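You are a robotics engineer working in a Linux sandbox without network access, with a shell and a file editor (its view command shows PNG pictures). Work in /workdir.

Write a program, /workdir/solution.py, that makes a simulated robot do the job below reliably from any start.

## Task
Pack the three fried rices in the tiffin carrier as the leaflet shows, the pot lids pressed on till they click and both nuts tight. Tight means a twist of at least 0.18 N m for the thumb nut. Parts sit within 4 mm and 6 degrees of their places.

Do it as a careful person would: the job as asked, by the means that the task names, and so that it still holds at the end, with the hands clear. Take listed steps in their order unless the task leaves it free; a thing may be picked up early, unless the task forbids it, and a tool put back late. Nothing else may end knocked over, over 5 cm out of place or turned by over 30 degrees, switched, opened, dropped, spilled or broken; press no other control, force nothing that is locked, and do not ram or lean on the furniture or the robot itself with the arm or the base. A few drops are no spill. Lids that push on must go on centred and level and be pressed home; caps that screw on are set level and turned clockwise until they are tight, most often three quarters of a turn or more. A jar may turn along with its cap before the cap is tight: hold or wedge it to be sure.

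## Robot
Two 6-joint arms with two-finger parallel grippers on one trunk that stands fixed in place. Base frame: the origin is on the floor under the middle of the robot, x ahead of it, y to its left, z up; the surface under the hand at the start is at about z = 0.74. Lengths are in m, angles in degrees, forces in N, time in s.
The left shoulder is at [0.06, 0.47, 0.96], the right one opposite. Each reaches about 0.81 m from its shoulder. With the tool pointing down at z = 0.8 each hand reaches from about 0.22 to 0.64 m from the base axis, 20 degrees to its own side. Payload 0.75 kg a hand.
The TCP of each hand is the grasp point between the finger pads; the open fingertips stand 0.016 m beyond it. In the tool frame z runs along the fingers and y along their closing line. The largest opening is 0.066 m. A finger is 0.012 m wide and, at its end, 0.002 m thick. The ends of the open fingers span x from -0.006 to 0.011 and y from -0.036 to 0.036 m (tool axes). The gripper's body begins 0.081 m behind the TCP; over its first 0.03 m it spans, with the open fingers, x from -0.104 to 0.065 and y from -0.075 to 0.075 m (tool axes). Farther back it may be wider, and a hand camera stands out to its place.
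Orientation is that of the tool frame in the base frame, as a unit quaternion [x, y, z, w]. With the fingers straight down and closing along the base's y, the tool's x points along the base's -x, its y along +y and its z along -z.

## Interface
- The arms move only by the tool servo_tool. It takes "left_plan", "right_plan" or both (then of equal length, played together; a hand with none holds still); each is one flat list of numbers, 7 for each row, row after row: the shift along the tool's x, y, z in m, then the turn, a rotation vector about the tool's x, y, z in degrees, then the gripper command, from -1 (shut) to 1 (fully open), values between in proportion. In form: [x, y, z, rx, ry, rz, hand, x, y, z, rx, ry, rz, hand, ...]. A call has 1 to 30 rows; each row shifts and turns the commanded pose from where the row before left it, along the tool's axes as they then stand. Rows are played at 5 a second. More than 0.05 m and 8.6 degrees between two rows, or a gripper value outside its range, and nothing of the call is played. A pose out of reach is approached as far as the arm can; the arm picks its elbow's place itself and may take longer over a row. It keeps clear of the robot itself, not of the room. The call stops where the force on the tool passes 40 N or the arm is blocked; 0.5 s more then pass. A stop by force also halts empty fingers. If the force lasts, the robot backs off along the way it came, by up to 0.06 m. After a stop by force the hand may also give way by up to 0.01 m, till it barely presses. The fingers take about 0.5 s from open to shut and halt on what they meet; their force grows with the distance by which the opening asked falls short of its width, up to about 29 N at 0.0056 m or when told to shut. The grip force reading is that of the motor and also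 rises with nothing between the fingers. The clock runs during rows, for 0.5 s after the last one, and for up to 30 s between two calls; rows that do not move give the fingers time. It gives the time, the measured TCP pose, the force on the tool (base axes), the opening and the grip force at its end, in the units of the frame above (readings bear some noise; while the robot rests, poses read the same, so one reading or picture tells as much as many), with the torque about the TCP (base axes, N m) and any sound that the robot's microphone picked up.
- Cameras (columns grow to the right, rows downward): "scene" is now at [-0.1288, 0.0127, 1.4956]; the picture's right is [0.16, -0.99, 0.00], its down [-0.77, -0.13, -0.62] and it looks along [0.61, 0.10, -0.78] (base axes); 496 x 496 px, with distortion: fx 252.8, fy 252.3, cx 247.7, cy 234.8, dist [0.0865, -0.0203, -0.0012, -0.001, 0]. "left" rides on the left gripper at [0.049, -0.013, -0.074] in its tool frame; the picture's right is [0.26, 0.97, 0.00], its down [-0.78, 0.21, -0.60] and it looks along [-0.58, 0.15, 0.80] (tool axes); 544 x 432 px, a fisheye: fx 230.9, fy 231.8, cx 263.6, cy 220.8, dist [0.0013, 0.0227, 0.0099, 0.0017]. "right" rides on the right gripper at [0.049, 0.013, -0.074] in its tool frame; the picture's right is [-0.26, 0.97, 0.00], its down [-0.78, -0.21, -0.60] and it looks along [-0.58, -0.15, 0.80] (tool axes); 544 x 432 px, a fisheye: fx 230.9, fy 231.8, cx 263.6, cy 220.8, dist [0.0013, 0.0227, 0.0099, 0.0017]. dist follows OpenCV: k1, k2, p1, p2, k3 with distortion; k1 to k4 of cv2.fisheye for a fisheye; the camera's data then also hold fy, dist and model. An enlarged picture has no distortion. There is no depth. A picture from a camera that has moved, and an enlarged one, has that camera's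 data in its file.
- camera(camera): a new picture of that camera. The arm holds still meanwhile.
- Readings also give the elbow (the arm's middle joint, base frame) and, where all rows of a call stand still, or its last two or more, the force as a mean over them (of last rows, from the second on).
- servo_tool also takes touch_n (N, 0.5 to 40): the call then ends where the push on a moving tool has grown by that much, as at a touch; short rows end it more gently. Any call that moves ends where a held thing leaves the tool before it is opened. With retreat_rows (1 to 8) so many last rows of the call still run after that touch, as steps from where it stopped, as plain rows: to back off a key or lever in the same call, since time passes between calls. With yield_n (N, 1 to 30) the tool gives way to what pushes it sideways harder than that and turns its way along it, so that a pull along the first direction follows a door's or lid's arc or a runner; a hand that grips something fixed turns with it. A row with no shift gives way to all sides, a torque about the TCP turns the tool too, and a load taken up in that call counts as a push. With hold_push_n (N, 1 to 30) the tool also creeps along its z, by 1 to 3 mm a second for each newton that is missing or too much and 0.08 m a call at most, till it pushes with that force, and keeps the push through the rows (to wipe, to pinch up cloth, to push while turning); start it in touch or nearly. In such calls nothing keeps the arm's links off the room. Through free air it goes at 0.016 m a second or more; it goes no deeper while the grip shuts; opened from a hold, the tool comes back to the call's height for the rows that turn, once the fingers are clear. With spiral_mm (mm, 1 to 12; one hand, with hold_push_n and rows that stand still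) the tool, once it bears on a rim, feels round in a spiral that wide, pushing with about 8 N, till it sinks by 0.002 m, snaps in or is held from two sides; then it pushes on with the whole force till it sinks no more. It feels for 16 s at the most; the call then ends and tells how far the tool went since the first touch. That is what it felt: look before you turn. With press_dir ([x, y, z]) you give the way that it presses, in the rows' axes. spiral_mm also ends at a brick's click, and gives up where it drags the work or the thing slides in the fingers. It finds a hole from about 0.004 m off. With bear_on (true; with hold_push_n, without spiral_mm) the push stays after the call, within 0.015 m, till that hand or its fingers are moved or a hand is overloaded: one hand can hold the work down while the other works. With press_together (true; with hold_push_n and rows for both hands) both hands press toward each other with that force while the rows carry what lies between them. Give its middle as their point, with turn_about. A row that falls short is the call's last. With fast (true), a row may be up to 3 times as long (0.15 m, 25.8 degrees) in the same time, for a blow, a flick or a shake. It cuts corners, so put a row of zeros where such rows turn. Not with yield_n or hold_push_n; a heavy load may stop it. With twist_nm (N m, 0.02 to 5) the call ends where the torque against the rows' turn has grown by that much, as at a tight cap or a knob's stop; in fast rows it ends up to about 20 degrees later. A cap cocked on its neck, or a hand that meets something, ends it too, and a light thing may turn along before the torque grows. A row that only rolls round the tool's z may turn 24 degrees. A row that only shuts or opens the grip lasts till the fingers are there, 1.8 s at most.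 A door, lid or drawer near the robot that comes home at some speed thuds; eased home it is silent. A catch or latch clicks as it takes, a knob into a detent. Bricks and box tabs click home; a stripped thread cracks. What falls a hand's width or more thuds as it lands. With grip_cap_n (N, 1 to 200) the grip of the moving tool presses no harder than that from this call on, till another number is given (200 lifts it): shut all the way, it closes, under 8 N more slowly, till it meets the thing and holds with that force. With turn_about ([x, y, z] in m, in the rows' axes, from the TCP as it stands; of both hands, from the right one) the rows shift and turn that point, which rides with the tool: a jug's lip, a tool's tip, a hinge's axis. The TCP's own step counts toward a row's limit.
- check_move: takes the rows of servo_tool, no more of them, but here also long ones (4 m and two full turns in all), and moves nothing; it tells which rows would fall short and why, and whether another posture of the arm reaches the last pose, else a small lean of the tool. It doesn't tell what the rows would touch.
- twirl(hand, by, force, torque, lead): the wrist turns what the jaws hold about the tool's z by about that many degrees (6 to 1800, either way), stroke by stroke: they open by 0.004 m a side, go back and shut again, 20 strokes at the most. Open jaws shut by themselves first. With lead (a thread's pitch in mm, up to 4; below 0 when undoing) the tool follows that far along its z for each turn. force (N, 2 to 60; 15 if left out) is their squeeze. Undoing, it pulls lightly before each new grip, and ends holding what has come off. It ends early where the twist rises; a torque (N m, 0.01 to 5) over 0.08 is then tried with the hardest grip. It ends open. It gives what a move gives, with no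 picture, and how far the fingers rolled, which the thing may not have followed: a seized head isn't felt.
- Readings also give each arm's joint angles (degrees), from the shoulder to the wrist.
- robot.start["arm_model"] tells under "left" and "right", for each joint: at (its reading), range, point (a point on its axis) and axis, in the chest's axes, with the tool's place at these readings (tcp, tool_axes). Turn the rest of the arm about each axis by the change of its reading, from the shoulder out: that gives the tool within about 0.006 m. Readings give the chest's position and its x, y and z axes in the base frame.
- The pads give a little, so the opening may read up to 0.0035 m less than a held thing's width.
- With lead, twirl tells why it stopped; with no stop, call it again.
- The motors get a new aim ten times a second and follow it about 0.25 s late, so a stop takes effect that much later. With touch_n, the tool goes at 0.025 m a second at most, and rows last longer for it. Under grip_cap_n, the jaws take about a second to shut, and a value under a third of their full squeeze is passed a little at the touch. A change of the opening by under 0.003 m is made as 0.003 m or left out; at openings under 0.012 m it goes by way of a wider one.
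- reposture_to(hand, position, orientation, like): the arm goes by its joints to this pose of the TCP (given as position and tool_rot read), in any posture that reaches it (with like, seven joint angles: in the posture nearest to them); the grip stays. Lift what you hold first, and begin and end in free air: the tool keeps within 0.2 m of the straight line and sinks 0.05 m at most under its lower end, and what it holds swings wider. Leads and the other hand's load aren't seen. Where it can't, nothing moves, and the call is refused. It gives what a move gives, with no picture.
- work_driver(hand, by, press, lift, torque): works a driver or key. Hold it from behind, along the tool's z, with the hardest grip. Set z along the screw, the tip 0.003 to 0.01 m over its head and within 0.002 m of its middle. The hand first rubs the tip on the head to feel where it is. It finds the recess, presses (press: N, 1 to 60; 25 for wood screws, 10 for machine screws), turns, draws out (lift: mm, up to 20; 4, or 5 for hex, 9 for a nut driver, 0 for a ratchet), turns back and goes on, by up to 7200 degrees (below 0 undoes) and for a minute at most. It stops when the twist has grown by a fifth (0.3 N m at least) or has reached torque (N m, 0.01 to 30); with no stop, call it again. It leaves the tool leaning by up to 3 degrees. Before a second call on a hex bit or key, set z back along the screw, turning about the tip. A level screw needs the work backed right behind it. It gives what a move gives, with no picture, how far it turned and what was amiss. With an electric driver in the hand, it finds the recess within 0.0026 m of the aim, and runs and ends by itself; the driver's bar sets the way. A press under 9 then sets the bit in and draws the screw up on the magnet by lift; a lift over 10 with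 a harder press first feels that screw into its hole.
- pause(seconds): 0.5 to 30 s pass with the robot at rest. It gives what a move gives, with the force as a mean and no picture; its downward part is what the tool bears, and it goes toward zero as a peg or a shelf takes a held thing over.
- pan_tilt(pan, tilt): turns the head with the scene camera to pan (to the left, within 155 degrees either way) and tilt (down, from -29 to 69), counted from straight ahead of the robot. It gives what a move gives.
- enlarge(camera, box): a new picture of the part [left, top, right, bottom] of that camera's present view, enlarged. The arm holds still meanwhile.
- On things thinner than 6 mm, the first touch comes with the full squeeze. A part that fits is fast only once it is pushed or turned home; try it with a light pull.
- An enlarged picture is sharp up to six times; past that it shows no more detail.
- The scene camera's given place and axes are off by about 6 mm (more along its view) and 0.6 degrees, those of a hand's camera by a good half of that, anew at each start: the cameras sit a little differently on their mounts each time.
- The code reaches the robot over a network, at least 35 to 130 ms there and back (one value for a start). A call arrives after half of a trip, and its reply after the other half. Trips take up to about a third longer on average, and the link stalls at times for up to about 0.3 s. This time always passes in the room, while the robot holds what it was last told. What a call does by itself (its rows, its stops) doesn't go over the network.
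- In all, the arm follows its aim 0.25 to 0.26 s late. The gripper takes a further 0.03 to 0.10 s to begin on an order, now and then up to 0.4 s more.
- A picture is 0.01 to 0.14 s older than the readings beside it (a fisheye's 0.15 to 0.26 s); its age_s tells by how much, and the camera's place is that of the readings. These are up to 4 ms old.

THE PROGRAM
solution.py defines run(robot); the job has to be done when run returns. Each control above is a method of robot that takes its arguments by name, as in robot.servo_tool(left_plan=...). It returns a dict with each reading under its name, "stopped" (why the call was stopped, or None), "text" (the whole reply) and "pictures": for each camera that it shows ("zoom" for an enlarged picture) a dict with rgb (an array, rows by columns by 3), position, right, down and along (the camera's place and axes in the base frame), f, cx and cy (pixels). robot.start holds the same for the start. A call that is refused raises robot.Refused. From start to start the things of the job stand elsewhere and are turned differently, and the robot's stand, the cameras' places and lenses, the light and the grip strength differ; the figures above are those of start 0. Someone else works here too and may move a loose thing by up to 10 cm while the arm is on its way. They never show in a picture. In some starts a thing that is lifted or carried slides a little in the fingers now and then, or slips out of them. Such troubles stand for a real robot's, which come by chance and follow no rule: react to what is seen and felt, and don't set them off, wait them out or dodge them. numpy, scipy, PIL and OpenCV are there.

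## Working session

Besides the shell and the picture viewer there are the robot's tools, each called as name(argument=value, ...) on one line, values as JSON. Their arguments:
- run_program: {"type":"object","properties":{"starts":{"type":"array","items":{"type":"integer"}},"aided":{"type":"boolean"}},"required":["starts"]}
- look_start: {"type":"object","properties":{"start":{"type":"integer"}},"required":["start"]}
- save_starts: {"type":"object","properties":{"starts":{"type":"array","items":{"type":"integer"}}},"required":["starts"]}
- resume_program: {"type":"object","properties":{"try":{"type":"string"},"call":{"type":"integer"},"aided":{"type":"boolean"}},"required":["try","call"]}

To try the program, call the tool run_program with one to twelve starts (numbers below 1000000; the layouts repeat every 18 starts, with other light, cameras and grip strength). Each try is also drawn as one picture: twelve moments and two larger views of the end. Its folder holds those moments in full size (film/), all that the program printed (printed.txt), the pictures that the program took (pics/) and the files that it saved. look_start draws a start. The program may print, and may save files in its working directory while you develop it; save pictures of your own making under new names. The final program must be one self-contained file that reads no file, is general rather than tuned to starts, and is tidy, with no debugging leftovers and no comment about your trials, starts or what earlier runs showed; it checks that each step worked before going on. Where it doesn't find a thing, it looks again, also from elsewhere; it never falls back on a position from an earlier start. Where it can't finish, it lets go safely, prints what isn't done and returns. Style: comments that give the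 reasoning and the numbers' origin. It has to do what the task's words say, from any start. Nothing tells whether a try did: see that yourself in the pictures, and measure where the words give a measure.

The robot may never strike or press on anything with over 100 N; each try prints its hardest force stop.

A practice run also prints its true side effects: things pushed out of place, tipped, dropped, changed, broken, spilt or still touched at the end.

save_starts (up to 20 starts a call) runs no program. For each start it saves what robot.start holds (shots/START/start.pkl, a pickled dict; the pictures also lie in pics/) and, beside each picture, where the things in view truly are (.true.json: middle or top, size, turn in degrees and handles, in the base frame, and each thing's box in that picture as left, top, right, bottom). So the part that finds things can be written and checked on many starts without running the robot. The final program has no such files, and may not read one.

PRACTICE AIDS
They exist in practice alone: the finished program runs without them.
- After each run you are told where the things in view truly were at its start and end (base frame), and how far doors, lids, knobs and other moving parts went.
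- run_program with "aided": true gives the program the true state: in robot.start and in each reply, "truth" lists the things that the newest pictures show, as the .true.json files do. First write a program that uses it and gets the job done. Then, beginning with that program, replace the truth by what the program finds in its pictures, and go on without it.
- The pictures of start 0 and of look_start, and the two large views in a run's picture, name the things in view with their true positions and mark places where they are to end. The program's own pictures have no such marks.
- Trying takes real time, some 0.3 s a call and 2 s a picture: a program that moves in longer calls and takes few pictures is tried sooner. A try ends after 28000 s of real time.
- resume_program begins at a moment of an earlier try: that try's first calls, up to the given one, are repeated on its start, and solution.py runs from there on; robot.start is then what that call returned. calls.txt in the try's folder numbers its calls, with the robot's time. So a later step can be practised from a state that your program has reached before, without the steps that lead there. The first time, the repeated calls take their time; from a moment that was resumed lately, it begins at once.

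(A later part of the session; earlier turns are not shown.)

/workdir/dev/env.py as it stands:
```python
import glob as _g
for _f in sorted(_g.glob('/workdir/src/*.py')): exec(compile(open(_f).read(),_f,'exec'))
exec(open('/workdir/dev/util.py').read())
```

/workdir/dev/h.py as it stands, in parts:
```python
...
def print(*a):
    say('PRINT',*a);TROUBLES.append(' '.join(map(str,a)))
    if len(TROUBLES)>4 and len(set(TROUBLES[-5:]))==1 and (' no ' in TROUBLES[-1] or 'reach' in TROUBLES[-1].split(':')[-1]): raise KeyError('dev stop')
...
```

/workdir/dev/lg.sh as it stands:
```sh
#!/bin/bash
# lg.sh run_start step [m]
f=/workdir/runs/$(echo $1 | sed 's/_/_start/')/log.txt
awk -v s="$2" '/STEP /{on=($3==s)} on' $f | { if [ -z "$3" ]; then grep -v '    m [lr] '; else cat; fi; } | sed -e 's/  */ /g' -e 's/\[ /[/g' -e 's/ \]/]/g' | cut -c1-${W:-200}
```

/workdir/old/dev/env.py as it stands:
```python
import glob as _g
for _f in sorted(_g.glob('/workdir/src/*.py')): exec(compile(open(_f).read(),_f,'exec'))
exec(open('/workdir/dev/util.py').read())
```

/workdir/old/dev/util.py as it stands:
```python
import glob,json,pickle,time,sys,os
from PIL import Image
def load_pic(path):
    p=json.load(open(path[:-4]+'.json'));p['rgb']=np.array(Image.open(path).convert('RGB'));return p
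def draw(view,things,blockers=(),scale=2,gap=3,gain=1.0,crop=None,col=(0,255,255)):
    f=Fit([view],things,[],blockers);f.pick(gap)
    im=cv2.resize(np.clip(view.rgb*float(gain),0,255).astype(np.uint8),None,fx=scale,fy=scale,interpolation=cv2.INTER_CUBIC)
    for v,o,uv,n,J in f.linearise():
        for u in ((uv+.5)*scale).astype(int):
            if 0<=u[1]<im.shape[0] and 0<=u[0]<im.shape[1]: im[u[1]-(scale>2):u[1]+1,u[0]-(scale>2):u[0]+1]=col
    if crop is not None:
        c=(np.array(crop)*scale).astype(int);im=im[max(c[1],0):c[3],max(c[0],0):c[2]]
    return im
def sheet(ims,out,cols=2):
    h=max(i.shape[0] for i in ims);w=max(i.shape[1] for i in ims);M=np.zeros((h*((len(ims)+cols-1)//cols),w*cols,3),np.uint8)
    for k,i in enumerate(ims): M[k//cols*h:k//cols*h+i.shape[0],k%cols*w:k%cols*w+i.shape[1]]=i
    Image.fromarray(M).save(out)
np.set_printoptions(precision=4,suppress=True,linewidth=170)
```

View /workdir/tmp/a.png

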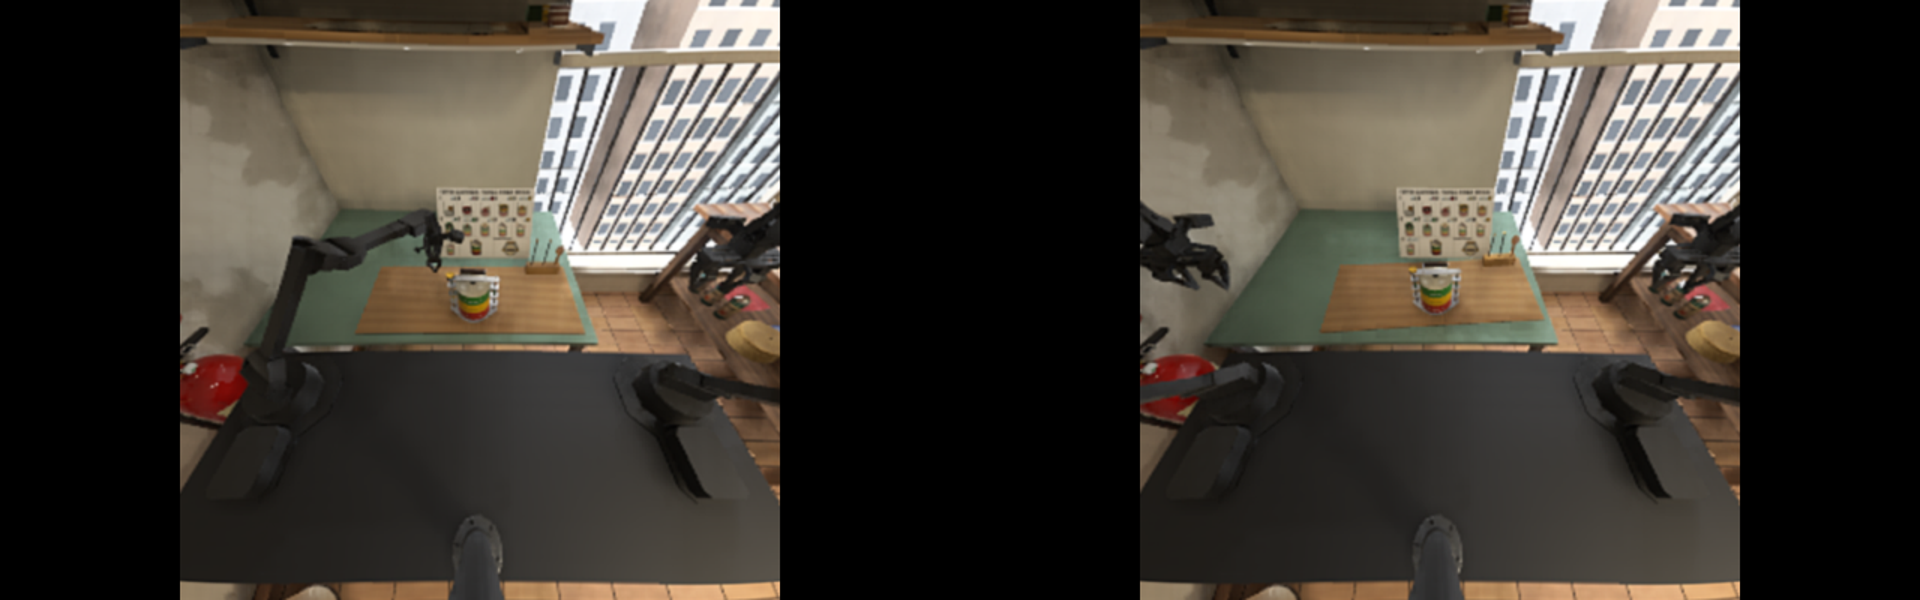

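```bash
cd /workdir && for a in "189 14" "195 13" "196 13"; do set -- $a; echo == $a; W=200 dev/lg.sh 019_$1 $2 | grep -E "gauge|START_NUT|PRINT|LET_GO|WATCH| q " | awk '{if($2=="gauge"){$1="";$2="";printf "%s;",$0} else print "\n"$0}' | sed 's/  */ /g' | cut -c1-1800; done
```

```text
== 189 14

[1155] q [18. 25. 117. 0. 38. -12.] lean 0.0

[1180] START_NUT right [0. -76. 174.8]

[1186] WATCH left [0.4 -0. 0.9]
 [-0.1 -0.8 14.6] t1.7; [0.2 1.7 15.5] t1.1; [0.4 -0.4 13.7] t1.1; [0.1 -0.6 19.4] t1.4; [-0.3 -0.2 17.] t1.2; [0.6 -0.5 13.6] t1.2; [0.6 -1.5 22.8] t0.3; [-0.2 -0.4 17.8] t2.2; [-0.5 -0.1 14.1] t3.1; [-0.4 0.4 20.2] t3.3; [-0.6 0.2 17.6] t3.4; [-0.9 0.8 13.6] t3.3; [-0.8 0.5 13.8] t4.8; [0.2 1.1 19.3] t1.0; [0.4 1.6 15.3] t0.6; [0.3 1.1 19.9] t1.3; [-0.4 1.1 20.2] t1.0; [-0.4 1. 18.8] t1.2; [0.3 1.3 14.9] t0.3; [0.3 2.1 17.4] t0.4; [0.8 -1. 17.4] t0.8; [0.3 -0.7 17.6] t0.9; [-0.5 0.3 12.8] t0.2; [-1.7 0.2 17.6] t0.8; [0.7 -1. 16.] t0.9; [0.3 -0. 15.5] t0.6; [1.6 -0.4 17.1] t1.3; [0.6 -0.2 18.1] t1.7; [0.9 0. 14.3] t1.6; [0.5 0.4 17.2] t0.7; [-0.4 1.4 16.8] t1.0; [-0.3 0.4 17.1] t1.2; [-0.3 0.1 13.5] t1.0; [-1.1 -0.2 20.3] t1.6; [-0.6 -0.3 13.8] t0.9; [0.3 -0.9 13.7] t1.5; [-0.5 -0.7 18.4] t2.2; [-0.6 -1.4 14.2] t1.4; [-1.3 -0.5 19.5] t1.3; [-0.3 1.4 17.8] t1.1; [0.6 0.5 15.9] t0.5; [1.2 0.8 13.9] t1.2; [1. 0.2 15.1] t0.8; [1.1 -0.6 15.7] t1.0; [1. 0.4 17.8] t1.9; [0.7 -0.6 20.8] t2.5; [0.6 -0.1 17.3] t2.6; [0.6 -0.5 17.] t2.7; [0.7 -0.5 13.6] t2.3;
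[1433] PRINT the right nut: the nut does not go on its rod

[1453] LET_GO right

[1467] q [48. 40. 88. -0. 52. -72.] lean 0.0

[1491] START_NUT right [0. -76. 174.8]

[1496] WATCH left [0.4 -0. 0.9]
 [-0.3 0. 17.9] t0.3; [1.1 0.7 13.9] t0.4; [0.3 -0.6 17.5] t0.9; [0.3 -0.3 18.3] t1.0; [1.3 0.1 13.7] t1.5; [1.6 2. 21.8] t1.7; [-0.4 0.5 16.1] t1.5; [-0.5 0.2 18.] t0.5; [-0.5 0.3 14.3] t0.7; [-0.8 1. 18.4] t1.0; [-0.7 0.9 15.8] t1.3; [0.1 0.4 19.3] t1.1; [-0.6 1. 14.6] t0.7; [-0. -0.3 15.1] t1.2; [-0.2 0.6 17.5] t0.9; [-0.4 0.3 10.4] t1.6; [-0.4 0.7 8.4] t0.8;
[1586] LET_GO right
== 195 13

[971] q [24. 30. 118. 57. 42. -128.] lean 35.0

[1006] PRINT the left nut: the right arm: stopped in row 7 (right hand): the held thing left the tool; the commanded pose is now the measured one

[1016] q [59. 29. 120. -63. 40. 128.] lean 35.0

[1076] LET_GO right

[1079] q [-51. 29. 109. -0. 42. -36.] lean 0.0

[1111] START_NUT left [0. 76. 174.8]

[1115] WATCH right [0.4 0.1 0.9]
 [-1.5 -0. 19.3] t0.3; [-0.1 0.9 17.] t0.1; [-0.5 -0.2 17.4] t0.8; [0.4 -1.2 18.] t0.1; [-0.4 0.4 18.5] t0.2; [0.1 -0.4 17.5] t1.3; [0.5 -1.5 13.9] t2.3; [0.2 -1.7 21.8] t0.2; [-0.4 0.8 15.2] t1.8; [-0.1 -0.3 15.4] t1.0; [0. 0.4 13.9] t0.8; [-0.4 -0.5 21.7] t1.1; [-0.8 0.6 17.4] t2.3; [-0.2 -0.2 17.1] t1.1; [-1.1 -0.8 18.2] t1.5; [-0.9 0.2 17.8] t1.7; [0.3 -0.6 14.2] t3.0; [0.9 -1.1 18.8] t0.9; [0.1 1.5 18.] t3.1; [0.1 0.4 17.9] t1.9; [0.1 0.8 17.2] t3.1; [1. -0.1 14.1] t1.9; [0.9 -0.4 22.] t0.9; [0.7 -1.1 16.1] t0.9; [0.2 -0.9 16.4] t1.0; [0.2 -0.9 14.2] t3.0; [-0.2 -1. 21.1] t0.2; [1.4 -0.2 17.8] t2.6; [0.8 -0.1 18.2] t1.4; [0.7 0. 14.] t3.2; [0. -0.2 22.3] t0.8; [-0.4 0.3 17.9] t0.8; [0. -0.2 14.1] t3.0; [0.2 -0.2 21.3] t0.6; [-0.7 -0.9 15.3] t1.7; [-0.8 -0.6 13.1] t2.0; [-0.9 -1.3 23.5] t0.5; [0.7 0.8 18.]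 t2.7; [1.6 0.5 13.9] t1.3; [1.6 -0.5 22.3] t0.5; [1.1 -1.1 16.2] t1.5; [0.6 -0.3 18.1] t1.9; [0.6 -0.2 14.] t1.1;
[1317] PRINT the left nut: the nut does not go on its rod

[1339] LET_GO left

[1353] q [-36. 35. 102. -40. 46. -67.] lean 28.0

[1392] LET_GO left

[1395] q [-50. 32. 103. 0. 45. -35.] lean 0.0

[1411] START_NUT left [0. 76. 174.8]

[1415] WATCH right [0.4 0.1 0.9]
 [-1. 0.1 21.5] t3.0; [-0.1 -0.7 17.8] t2.2; [0.2 -0.2 18.2] t0.5; [1. -0.7 14.1] t0.9; [0.8 -0.6 16.7] t2.1; [-0.4 -0.6 17.3] t1.3; [0.6 0.7 17.7] t2.0; [0.4 -0.1 19.] t2.4; [-0.1 0.1 16.5] t0.2; [0.5 -0.8 14.2] t0.5; [0.8 -1.8 20.2] t2.1; [-1.4 0.9 17.9] t2.1; [0. 0.1 17.5] t1.6; [-1.1 1. 16.7] t0.6; [-1.1 -0.6 17.1] t0.4; [-0.4 0.5 17.2] t1.3; [-0.6 0.3 16.8] t1.9; [-0.7 -1.6 8.1] t1.7; [-1.3 -1.9 6.8] t1.5;
[1518] LET_GO left
== 196 13

[830] q [7. 23. 133. 45. 48. -151.] lean 35.0

[889] LET_GO right

[892] q [-50. 27. 112. -0. 41. -50.] lean 0.0

[921] START_NUT left [0. 76. 174.8]

[925] WATCH right [0.4 0.1 0.9]
 [0.3 2.1 13.7] t1.1; [-0.5 -1.2 20.1] t2.0; [-0.4 -0.5 14.9] t0.4; [0.2 0.3 17.4] t0.9; [-0.5 -0.8 12.9] t1.6; [0.1 -0. 19.4] t1.9; [0.2 -0.6 17.2] t0.6; [0.6 -0.1 16.7] t1.7; [-0.4 -0.4 17.2] t0.6; [-0. -0.1 14.7] t1.2; [0.2 0.2 18.9] t1.7; [1. 1.1 17.7] t0.8; [0. -1.5 13.5] t0.8; [0.6 -1.1 20.1] t1.3; [-0.6 -0.4 17.2] t0.3; [-0.8 -0.8 12.8] t0.3; [-0.9 -0.1 20.6] t0.8; [0.1 -0. 17.5] t1.6; [0.5 1.4 18.] t0.9; [0.5 0.3 17.3] t0.7; [-0.4 -0.2 18.2] t1.0; [1. 1.5 19.1] t0.7; [-0.3 0. 14.5] t0.2; [1.3 0.5 13.5] t0.1; [1.5 1.1 20.6] t1.2; [-0.2 -0.9 17.7] t0.9; [0.3 -0.7 13.2] t0.8; [1.2 -0.5 20.9] t1.5; [0.4 0.4 14.5] t0.8; [1.5 -0.1 16.8] t0.8; [1.5 0.8 17.3] t1.0; [0.3 -1.1 18.] t1.3; [1.6 -1.7 18.1] t0.9; [0.4 0.6 17.3] t0.9; [1. -0.5 13.5] t1.3; [1.3 -0.1 20.4] t2.0; [-0.8 0.4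 17.2] t1.6; [-0.6 0.1 12.6] t1.7; [-1.9 0.2 21.] t1.3; [-1. -0.9 18.7] t1.2; [-0.1 -0.3 12.6] t1.1; [-0.1 -1.8 20.8] t2.0; [-0.2 0.8 17.2] t1.2; [0.6 1.5 17.3] t1.2; [0.8 0.5 16.4] t1.7; [-0.4 1.1 13.5] t1.5; [-0.4 1.5 16.9] t1.3; [-0.1 -0.6 14.8] t1.4; [-0.3 -0.6 18.7] t1.4; [0.6 0. 14.7] t0.8; [0.9 -1.6 20.] t3.1; [0.7 0.3 16.5] t1.9; [-0.9 -1.4 17.4] t1.0; [1. -0.8 13.4] t0.3;
[1195] PRINT the left nut: the nut does not go on its rod

[1216] LET_GO left

[1229] q [-32. 38. 97. -33. 57. -56.] lean 28.0

[1261] LET_GO left

[1263] q [-45. 30. 107. -0. 43. -30.] lean 0.0

[1277] START_NUT left [0. 76. 174.8]

[1281] WATCH right [0.4 0.1 0.9]
 [1.8 -0.3 16.3] t2.4; [0.6 1. 16.1] t2.4; [-0.8 -1.5 17.] t2.3; [0. 1. 15.3] t2.6; [-0.1 -0.5 16.3] t3.3; [-0.8 1.5 16.1] t2.9; [0.1 -0.7 16.4] t2.4; [0.8 0.8 13.] t2.1; [-0.1 1.3 22.3] t1.3; [-0.6 -0.5 17.8] t1.0; [0.2 0.3 16.5] t1.1; [0.4 -0.1 14.5] t1.1; [0.3 -0.3 18.9] t0.9; [-0.9 -0.2 17.3] t1.0; [-0.3 -0.9 11.3] t2.5; [-0.8 -1.6 9.6] t0.8;
[1369] LET_GO left
```

```bash
cd /workdir && W=200 dev/lg.sh 019_195 1 m | grep -v "find " | head -90; W=200 dev/lg.sh 019_180 1 m | grep -v "find " | head -50
```

```text
[69] STEP 1 bringing the frame within reach
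[69] SET_ASIDE handle [549.4 -230.4 749.]
[69] GRAB right handle [0. 26.8 46.] [0. 0. 1.]
[69] q [56. 55. 64. -54. 46. 90.] lean 45.0
[86] m r n16 e[-0.4 0.1 -7.5][-0.6 0.3 0.] F[0.4 -0.1 0.2] w36.0 
[86] L5 r sc0.73 d[-0.9 0.2 -0.9][-0.1 -0.2 0.1] | handle 0.81/143 [0.1 0.2 0.5] y-0.3 t0.1
[86] L6 r sc0.72 d[-0.1 0. 0.1][0. 0. -0.] | handle 0.80/143 [-0.1 0. 0.1] y-0.0 t0.2
[88] m r n2 e[-0.1 -1.2 -0.4][-0.1 -0.1 0.] F[2.4 4.2 -1.2] w36.0 
[91] m r n4 e[-1.6 -2.4 -9.4][-0.9 0.6 0.1] F[5.5 7.9 -3.3] w16.7 
[91] L7 r sc0.72 d[0.4 0.3 0.3][0.1 0. -0.] | held 0.75/167 [1.5 0.1 2.3] [-1.4 -2. 0.3] @[27.7 -152.3 23.4] t1.3
[91] PUT_DOWN right [549.4 -230.4 749.]
[99] m r n27 e[-0.8 2.1 2.2][1. 0.1 0.3] F[3.9 0.5 -2.3] w16.7 
[99] L8 r sc0.65 d[-0.3 -0.1 0.2][-0.3 0.9 -0.6] | held 0.67/166 [1.6 0.6 2.] [-1. -2.3 0.3] @[46.9 -358.1 27.4] t1.3
[101] m r n2 e[-0.3 1.4 0.2][0.4 0. 0.2] F[2. -0.2 -2.2] w16.7 
[103] m r n4 e[0.3 1.6 5.7][0.5 0.2 -0.2] F[-4.3 -1.5 2.8] w16.7 touch 
[103] LET_GO right
[106] m r n3 e[-0.4 1.1 -1.][0.4 0.3 -0.] F[-3. 0. -0.3] w25.7 
[106] L9 r sc0.67 d[-0.2 0.4 0.2][0.1 -0.3 0.2] | handle 0.79/114 [0.2 3. 1.9] y-0.1 t0.4
[106] SET_ASIDE lid [469.8 619.7 740.]
[106] GRAB left lid [0.3 -0.6 33.1] [0. 0. 1.]
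[106] q [-59. 53. 59. -0. 58. 1.] lean 10.0
[113] m r n27 e[-3.2 0.2 2.9][0.6 -1.8 0.1] F[-1.4 0.6 0.2] w25.7 
[122] m l n34 e[-3.8 3.3 -10.1][1.4 0.1 -0.3] F[0.8 -3.6 0.8] w40.0 
[122] L10 l sc0.52 d[-2.4 0.3 -0.1][0.1 -0.1 -0.3] | lid 0.07/227 [-8.6 0.8 -0.3] y0.0 t0.0
[122] L11 l sc0.52 d[0.6 -0.6 -0.4][-0.2 -0.1 -0.] | lid 0.07/216 [-8.6 -11.9 0.] y0.1 t0.0
[122] PRINT bringing the frame within reach: the lid is not seen where it was
[122] FREE_HANDS
[125] m l n3 e[-2.9 5.1 -18.1][1.6 0.9 -0.1] F[-0.2 0.8 -3.2] w40.0 touch 
[125] SURVEY lid
[134] m l n33 e[-2.2 1.5 -2.4][-1.3 0.1 -0.1] F[4.2 1.6 2.6] w40.0 
[134] LOSE lid
[134] cpu 14 missing []
[134] SET_ASIDE lid [469.8 619.7 740.]
[134] GRAB left lid [-1.1 1.9 33.8] [0. 0. 1.]
[134] q [-53. 56. 54. -3. 50. 9.] lean 20.0
[163] m l n33 e[0.1 3.4 -9.6][1.1 0.2 -0.] F[2.5 -3.9 0.9] w40.0 
[163] L12 l sc0.76 d[0.4 1.2 0.7][-0.1 0. -0.2] | lid 0.88/248 [0.2 1.7 0.1] y-0.0 t0.0
[165] m l n1 e[1.4 0.9 -0.7][0.2 -0.1 0.2] F[-2.6 3. 1.6] w40.0 
[165] L13 l sc0.76 d[0.5 -0.4 0.1][-0. -0.1 -0.1] | lid 0.88/253 [0. 0. 0.1] y-0.0 t0.1
[167] m l n1 e[0.3 -0.2 -1.1][0.1 -0.1 0.1] F[-0.4 0.2 0.6] w40.0 
[168] m l n2 e[-0.1 -0.1 -1.2][0.5 -0. 0.1] F[-4.1 5.4 1.1] w40.0 
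[172] m l n4 e[-5. 5.8 -26.][1.8 1.4 -0.1] F[3. -4.4 -4.] w20.5 
[173] m l n1 e[2.1 -3.2 11.3][-0.7 -0.6 -0.1] F[-1.7 4.1 -0.9] w20.5 touch 
[173] LET_GO left
[176] m l n3 e[0.9 0.3 2.9][-0. 0. 0.2] F[-2.1 3.5 -3.1] w29.5 
[176] PRINT bringing the frame within reach: the lid is caught on something
[176] FREE_HANDS
[178] m l n3 e[0. 0.4 0.4][0.1 -0.1 -0.1] F[-1. 1. -3.2] w29.5 touch 
[178] SURVEY None
[186] m l n31 e[-1.1 3.3 -5.][-2.8 -1. 0.1] F[2.8 1.2 2.2] w29.5 
[186] cpu 2 missing []
[186] SET_ASIDE lid [469.8 619.7 740.]
[186] GRAB left lid [-1.9 1.1 33.8] [0. 0. 1.]
[186] q [-56. 57. 51. 11. 53. -31.] lean 20.0
[205] m l n32 e[-1.3 3.2 -9.][1.4 0.1 -0.2] F[-0.2 0.3 1.6] w39.4 
[205] L14 l sc0.62 d[1.1 0.2 0.7][0.1 0.3 -0.1] | lid 0.44/244 [0.8 -1.1 -2.8] y1.4 t1.0
[207] m l n1 e[-1. 0.4 -3.1][0.2 0.1 0.] F[1.2 -3.4 1.3] w39.4 
[207] L15 l sc0.75 d[-0.5 -0.2 -0.4][-0.1 -0.1 -0.1] | lid 0.85/245 [0.5 0.1 -8.] y-1.0 t0.7
[209] m l n1 e[-0.7 1. -1.8][0.2 0. -0.1] F[-3.1 5.8 0.] w39.4 
[211] m l n2 e[-0.4 0.7 -0.1][0. -0.1 -0.] F[2.6 -4.7 1.5] w39.4 
[214] m l n3 e[-2. 4. -17.6][1.4 0.9 0.3] F[-0.9 -0.3 -3.3] w20.5 
[216] m l n2 e[1.9 -2.9 10.][-1. -0.6 -0.1] F[3.5 -7. -0.7] w20.5 touch 
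[216] LET_GO left
[220] m l n3 e[0.3 -0.6 -1.4][0. -0.2 0.2] F[7.3 -11.3 -2.2] w29.5 
[220] PRINT bringing the frame within reach: the lid is caught on something
[220] FREE_HANDS
[221] m l n3 e[0.8 -0.4 -0.3][-0.3 -0.1 -0.1] F[7.1 -11.4 -0.8] w29.5 touch 
[221] SURVEY None
[230] m l n31 e[-1.2 3. -3.2][-2.6 -1. 0.] F[1.4 0.1 1.6] w29.5 
[230] cpu 3 missing []
[230] SET_ASIDE lid [499.8 619.6 740.]
[230] GRAB left lid [0. 2.2 33.8] [-0. -0. 1.]
[230] q [-49. 60. 45. -16. 59. 47.] lean 20.0
[251] m l n32 e[-1.9 3.3 -14.1][1.4 0.4 -0.1] F[-1.2 1.8 0.6] w39.7 
[251] L16 l sc0.63 d[-1. -0.7 -0.][0.3 0.2 0.3] | lid 0.48/248 [-0.1 -0.3 -3.7] y0.4 t2.0
[252] m l n1 e[-0.8 2.9 -8.7][0.7 0.2 0.] F[6.3 -7.2 -1.3] w39.7 
[254] m l n1 e[-0.6 0.3 -3.1][0.3 0.4 -0.4] F[-5.7 5.5 -0.2] w39.7 
[254] L17 l sc0.75 d[-0.3 0.4 -0.8][0. -0. 0.1] | lid 0.75/246 [-0.1 -0.6 -6.1] y-2.0 t1.9
[256] m l n1 e[1.7 -0.9 1.7][-0.3 -0.4 0.4] F[5.2 -5.6 0.6] w39.7 
[257] m l n1 e[-0.1 0.6 0.6][-0. 0.1 -0.1] F[-2.5 2. -0.6] w39.7 
[259] m l n3 e[0.6 0.4 -1.7][0.1 -0. 0.1] F[4.8 -5.1 1.1] w39.7 
[262] m l n4 e[-1.4 1.9 -3.7][0.3 0.2 -0.1] F[5.5 -6.4 -2.1] w20.5 
[262] L18 l sc0.79 d[-0.2 -0.2 0.1][0. -0.1 -0.2] | held 0.79/243 [-0. 0.3 -0.4] [1.5 0.5 0.1] @[-61.2 -174.8 26.9] t0.2
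[262] PUT_DOWN left [499.8 619.6 740.]
[273] m l n39 e[-1.2 -6.7 -7.4][-2.3 0. 0.3] F[-0.2 0.5 0.2] w20.5 
[273] L19 l sc0.80 d[-0.4 -1.5 -0.4][-0.4 0. 1.] | held 0.80/255 [0.1 0.8 -0.6] [1.8 0.5 -0.] @[-1.5 479.9 8.] t3.0
[275] m l n1 e[0.5 -1.1 -1.2][-0.1 -0. -0.2] F[-0.2 0.9 -1.4] w20.5 
[277] m l n3 e[2.2 -0. 3.6][0.2 -0.6 -0.2] F[-2.1 -0.5 2.1] w20.5 touch 
[277] LET_GO left
[280] m l n3 e[-0.9 -0.3 -5.9][-0.2 0.4 0.2] F[2.2 0.5 -2.1] w29.5 
[68] STEP 1 bringing the frame within reach
[68] SET_ASIDE handle [403.8 -241. 749.]
[68] GRAB right handle [0. 30. 42.7] [0. 0. 1.]
[68] q [49. 53. 64. -38. 45. -109.] lean 35.0
[90] m r n32 e[-2.1 -2.6 -7.8][-0.5 0.7 -0.3] F[0.9 3.5 -0.7] w35.9 
[90] L5 r sc0.67 d[1.3 -1.8 -1.9][-0.7 0.3 -0.2] | handle 0.80/133 [0.2 0. 1.] y-0.3 t0.0
[91] m r n1 e[-0.7 -1.6 -3.4][-0.3 0.3 0.] F[-0.3 -1.2 -1.1] w35.9 
[91] L6 r sc0.69 d[-0.3 -0.2 -0.3][0.1 0. -0.1] | handle 0.79/134 [-0.2 0. 0.3] y0.0 t0.0
[93] m r n1 e[-0.9 -1.2 -1.8][-0.5 0.1 -0.1] F[-4. -4.5 -0.5] w35.9 
[95] m r n2 e[-0.6 -0.1 -3.9][-0.2 0.2 0.1] F[1. 2. -1.] w35.9 
[96] m r n1 e[-0.4 -1.7 -4.8][-0.3 0.2 -0.] F[1. 2.1 -1.3] w35.9 
[98] m r n1 e[-0.5 0.7 1.6][0.2 -0.2 -0.1] F[-0.6 -2.3 0.1] w35.9 
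[101] m r n4 e[-2. -1.5 -5.4][-0.4 0.6 -0.3] F[-5.3 -6.7 -2.] w16.8 
[101] L7 r sc0.70 d[0.3 0.6 0.3][0.2 0.1 0.] | held 0.77/105 [-1.2 -0.9 1.6] [1.6 1.9 0.1] @[27.9 -152.1 27.6] t3.1
[101] PUT_DOWN right [403.8 -241. 749.]
[105] m r n15 e[1.6 2.3 2.2][0.2 -0.6 0.2] F[2.3 2.1 -2.2] w16.8 
[105] L8 r sc0.76 d[-1.4 -0.1 -0.4][0.1 0.1 0.] | held 0.76/113 [-0.9 0.3 0.8] [-0.1 0.5 -0.2] @[-130.8 -326.3 26.] t2.6
[107] m r n2 e[0.9 0.5 -0.7][0.1 -0.1 0.1] F[2.1 3.4 -2.8] w16.8 
[109] m r n4 e[0.2 0. 5.9][0.3 -0.4 -0.1] F[-4.9 -4.8 3.8] w16.8 touch 
[109] LET_GO right
[112] m r n3 e[2.7 1.2 4.8][0.8 -0.7 0.1] F[1.9 2. -1.1] w25.7 
[112] L9 r sc0.77 d[0.2 -0.2 0.][-0. -0. 0.1] | handle 0.76/98 [0.6 0.5 1.] y-0.2 t0.2
[112] SET_ASIDE lid [479.5 339.5 749.]
[112] GRAB left lid [-2.2 3.8 33.9] [0. 0. 1.]
[112] q [-58. 52. 65. -1. 35. 2.] lean 28.0
[120] m r n29 e[-0.8 -2.5 0.3][0.7 -0.7 0.1] F[2. -0.9 2.] w25.7 
[129] m l n35 e[-2.1 2.3 -11.5][1.3 0.2 -0.4] F[0.4 -1.4 1.6] w40.2 
[129] L10 l sc0.75 d[-2.4 0.4 -3.8][-0. -0.2 -0.1] | lid 0.81/254 [-0.4 0.6 0.4] y-0.1 t0.2
[131] m l n1 e[-0.4 0.4 -3.9][0.4 0. -0.1] F[0.8 -1.5 -1.2] w40.2 
[131] L11 l sc0.74 d[0.1 0.4 0.3][0. -0. 0.] | lid 0.80/260 [-0. 0.1 0.1] y0.0 t0.2
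[133] m l n2 e[-0.3 0.2 -0.8][0.1 0.2 0.1] F[1.7 -4.6 1.2] w40.2 
[136] m l n4 e[-1.8 5. -17.3][1.7 0.5 -0.1] F[3.8 -5.5 -3.7] w20.7 
[138] m l n2 e[1.1 -1.8 10.7][-0.8 -0.4 -0.] F[-1.6 1.6 -1.] w20.7 touch 
[138] LET_GO left
[141] m l n3 e[-0.4 1.1 2.6][-0. 0. 0.3] F[1. 0.8 -1.6] w29.6 
[141] PRINT bringing the frame within reach: the lid is caught on something
[141] FREE_HANDS
[143] m l n3 e[0.8 -1.2 -0.3][-0.1 -0.1 -0.] F[6. -10.1 -0.9] w29.6 touch 
[143] SURVEY None
[151] m l n33 e[-3.6 2.7 -3.1][-2.4 -1. 0.1] F[0.8 -0.3 0.9] w29.6 
[151] cpu 3 missing []
[151] SET_ASIDE lid [479.5 339.5 749.]
[151] GRAB left lid [-3.8 2.2 33.9] [0. 0. 1.]
[151] q [-63. 54. 59. 22. 45. -46.] lean 28.0
[172] m l n34 e[1.9 1.6 -8.6][1.2 -0.1 0.1] F[0.8 -3.1 1.1] w39.8 
[172] L12 l sc0.62 d[-0.8 0.2 -0.1][0. 0. -0.1] | lid 0.37/262 [-1.7 1.7 -3.6] y-0.4 t0.7
[174] m l n1 e[-0.7 5.1 -13.3][1.3 0.6 -0.1] F[-3.6 7.4 -1.9] w39.8 
[176] m l n2 e[0.9 2.5 -7.7][0.7 0. 0.1] F[5.9 -10.4 -1.7] w39.8 
[177] m l n1 e[-0.3 1.5 -0.7][0.3 0.1 0.2] F[-0.9 2.1 -2.5] w39.8 
[177] L13 l sc0.71 d[0.7 0.3 -0.][-0.1 -0.2 -0.] | lid 0.78/253 [1.2 -1.9 -7.3] y-0.5 t0.5
```

```bash
cd /workdir && cat > dev/n6.py <<'EOF'
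import glob,re,numpy as np,sys
np.set_printoptions(precision=2,suppress=True,linewidth=200)
R={'left':[],'right':[]};F={'left':[],'right':[]}
for f in sorted(glob.glob('runs/01[89]*/log.txt')):
    side=None
    for l in open(f):
        if 'START_NUT' in l: side=l.split()[2];G=[]
        elif side and 'gauge' in l:
            v=np.array(l[l.index('[',5)+1:l.index(']',12)].split(),float);G.append(np.r_[v,float(l.split('t')[-1])])
        elif side and ('LET_GO' in l or 'PRINT' in l):
            G=np.array(G);ok='LET_GO' in l
            pecks=[i for i in range(1,len(G)) if G[i,2]<14.9 and G[i-1,2]>15]
            print(f[5:-8],side,ok,len(G),'pecks',len(pecks),*(G[-3:] if ok else []))
            if ok: R[side].append(G[-2:,:2]);F[side]+=[G[i] for i in pecks if i<len(G)-2]
            else: F[side]+=[G[i] for i in pecks]
            side=None
for s in R: a=np.array(R[s]);print(s,'in',a.mean(0),a.std(0),'fail',np.mean(F[s],0),np.std(F[s],0),len(F[s]))
EOF
python dev/n6.py; cat dev/n5.py; grep -B3 -h "caught" runs/01[0-8]*/log.txt | head; grep -hE " m [lr] n[3-9] e\[.* -(1[5-9]|2[0-9])\.[0-9 ]*\]\[" runs/01[789]*/log.txt | grep -v touch | sed 's/  */ /g' | head -30
```

```text
018_start73 left True 13 pecks 2 [-0.1  0.5 17.2  1. ] [-0.1  0.4 10.5  2. ] [0.6 0.9 6.1 0.3]
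018_start73 right True 9 pecks 2 [-0.1 -0.7 15.5  0.4] [-0.2 -0.3  8.1  0.8] [-0.5 -0.5  9.7  1.4]
019_start180 left True 25 pecks 6 [-0.4 -0.7 14.9  1.5] [-0.3 -0.8 11.1  1.5] [-1.5 -0.6  9.1  2.9]
019_start180 right True 35 pecks 9 [-0.8  1.3 18.   2.7] [-0.2 -0.5 12.   3.4] [-0.  -0.2 10.2  2.9]
019_start182 left True 14 pecks 2 [ 0.2 -0.1 17.   2.3] [-0.  -1.2 11.6  3. ] [-0.3 -0.1  5.8  2.3]
019_start182 right True 13 pecks 2 [-0.2 -0.2 17.3  0.7] [-0.7 -0.4  9.9  1.1] [-0.7 -0.5  9.3  1.2]
019_start183 left True 14 pecks 3 [-0.9 -0.3 18.3  0.7] [-0.9 -1.1 10.9  1.1] [-0.8 -0.1  5.9  1.7]
019_start183 right True 7 pecks 1 [-0.3 -0.1 18.2  1.6] [-0.2 -0.3 10.8  2.3] [-0.2  0.2  9.4  2.3]
019_start185 left True 9 pecks 1 [-0.1  1.  14.4  1.6] [-1.4 -0.7 11.5  1.1] [-0.4 -0.2  6.   1.7]
019_start186 left True 14 pecks 3 [-0.5  0.2 17.9  1. ] [-0.7 -0.6 10.1  1.7] [-0.6 -0.4  5.7  1.7]
019_start186 right True 5 pecks 1 [ 0.1 -0.2 16.1  2.2] [-0.1 -1.3  7.7  3.9] [-0.  -1.1  7.8  3.7]
019_start189 left True 9 pecks 3 [ 0.7 -0.2 14.6  0.9] [-0.3  0.7 12.1  1.8] [1.6 1.8 5.  1.2]
019_start189 right False 49 pecks 11
019_start189 right True 17 pecks 5 [-0.2  0.6 17.5  0.9] [-0.4  0.3 10.4  1.6] [-0.4  0.7  8.4  0.8]
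019_start190 left True 27 pecks 7 [ 0.1  0.6 18.6  1. ] [ 0.2  0.1 12.2  1.6] [0.5 0.4 9.3 1.1]
019_start190 right True 38 pecks 7 [-0.6  0.7 17.3  2.3] [-0.7  0.8 12.3  2.3] [-0.3  1.8  6.7  1.4]
019_start192 left True 17 pecks 4 [-0.7 -0.  17.8  2. ] [-0.2 -1.  11.3  2.8] [-0.2 -1.8  6.1  1.9]
019_start192 right True 34 pecks 8 [-1.   0.7 15.6  2.6] [-0.3 -0.1  6.6  2.4] [-0.1 -0.1  6.6  2.1]
019_start194 left True 17 pecks 3 [ 1.   0.5 18.4  3. ] [ 0.3 -0.1  9.8  2.7] [ 0.1 -0.3  6.   1.9]
019_start194 right True 14 pecks 3 [-0.3  0.  15.9  2.2] [ 0.2 -1.3  7.5  2.8] [ 0.  -0.9  7.8  2.6]
019_start195 left False 43 pecks 10
019_start195 left True 19 pecks 3 [-0.6  0.3 16.8  1.9] [-0.7 -1.6  8.1  1.7] [-1.3 -1.9  6.8  1.5]
019_start195 right True 21 pecks 5 [-0.8 -0.3 17.9  1.8] [-0.5 -0.4 10.3  2.7] [-0.5 -0.3  7.2  2.8]
019_start196 left False 54 pecks 14
019_start196 left True 16 pecks 3 [-0.9 -0.2 17.3  1. ] [-0.3 -0.9 11.3  2.5] [-0.8 -1.6  9.6  0.8]
019_start196 right True 8 pecks 1 [-0.4 -0.3 17.2  1.6] [-0.4 -0.4  9.1  2.7] [ 0.7 -1.5  4.9  1.7]
019_start197 left True 17 pecks 3 [-0.9  0.1 17.8  0.9] [-0.7  0.6  9.   1.8] [-0.8  0.1  7.1  1.1]
019_start197 right True 16 pecks 4 [-1.2 -0.4 18.   2.1] [-1.4  0.6  8.7  2.2] [-1.1 -0.1  8.4  2.5]
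left in [[-0.39 -0.48]
 [-0.3  -0.29]] [[0.45 0.71]
 [0.81 1.01]] fail [ 0.13 -0.17 13.74  1.59] [0.7  0.85 0.73 0.82] 57
right in [[-0.41 -0.28]
 [-0.26 -0.21]] [[0.38 0.61]
 [0.43 0.83]] fail [ 0.27  0.02 13.74  1.77] [0.8  0.82 0.65 0.95] 47
"""the gauge of src on the stored hovers"""
exec(open('/workdir/dev/env.py').read());np.set_printoptions(precision=1,suppress=True,linewidth=170)
from types import SimpleNamespace as NS
D=pickle.load(open('/workdir/tmp/nuts.pkl','rb'))
for d in [d for d in D if d['touch']]:
    th=[Thing(k,T,colour=c) for k,c,T,h in d['things']];nut=[t for t,x in zip(th,d['things']) if x[3]][0];frame=[t for t in th if t.kind=='frame'][0]
    c=Job.__new__(Job);c.carrier=[frame]+[t for t in th if t not in(nut,frame) and t.kind!='board' and norm(t.p[:2]-frame.p[:2])<.09]
    V={n:View(load_pic(d['files'][i]),T) for n,i,T in zip('ab',(1,3),d['T'])};c.close_up=lambda n,*a:V[n]
    arm=NS(name='a',held=nut,T=d['hand'],grip=inv(d['hand'])@nut.T,width=26,lens=NS(),mount=np.eye(4));h=NS(name='b',T=np.eye(4),mount=np.eye(4),lens=NS())
    t0=time.time()
    try: e=c.gauge(arm,h,at(0,76 if d['side']=='left' else -76,174.8))
    except Trouble as t: print(d['st'],d['n'],t);continue
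    print(f"{d['st']}{d['side'][0]}{d['n']}",*e.round(1),end=" | ")
[143] m r n4 e[ -2.7 -4. -16.1][-1.3 0.8 -0.1] F[ 6.6 9.7 -2. ] w40.3 
[133] m l n4 e[ -2.1 3.4 -16.1][1.2 0.8 0.1] F[ 2.5 -3.2 -3. ] w20.6 
[1748] m r n4 e[ -4.7 -0.7 -15.9][-0.1 1.4 0.1] F[11.2 2.6 -3.4] w25.9 
[868] m r n4 e[ -3.5 -4. -20. ][-1.4 1.2 0.1] F[11.8 10.2 -3.2] w16.8 
[136] m l n4 e[ -1.8 5. -17.3][ 1.7 0.5 -0.1] F[ 3.8 -5.5 -3.7] w20.7 
[172] m l n4 e[ -5. 5.8 -26. ][ 1.8 1.4 -0.1] F[ 3. -4.4 -4. ] w20.5 
[214] m l n3 e[ -2. 4. -17.6][1.4 0.9 0.3] F[-0.9 -0.3 -3.3] w20.5 
```

```bash
cd /workdir && cat runs/019_start185/pics/634_zoom.json | tr -d ' \n' | cut -c1-600; echo; cat dev/env.py | head -40; grep -n "lies the other way" runs/*/log.txt | cut -c1-100
```

```text
{"position":[0.5812,-0.366,0.8337],"right":[0.2801,0.7326,0.6204],"down":[0.7904,-0.5428,0.2841],"along":[0.5449,0.4107,-0.731],"f":894.3,"cx":229.1,"cy":485.7,"age_s":0.211}

import glob as _g
for _f in sorted(_g.glob('/workdir/src/*.py')): exec(compile(open(_f).read(),_f,'exec'))
exec(open('/workdir/dev/util.py').read())
runs/019_start185/log.txt:573:[1093] PRINT the right nut: the nut lies the other way round
```

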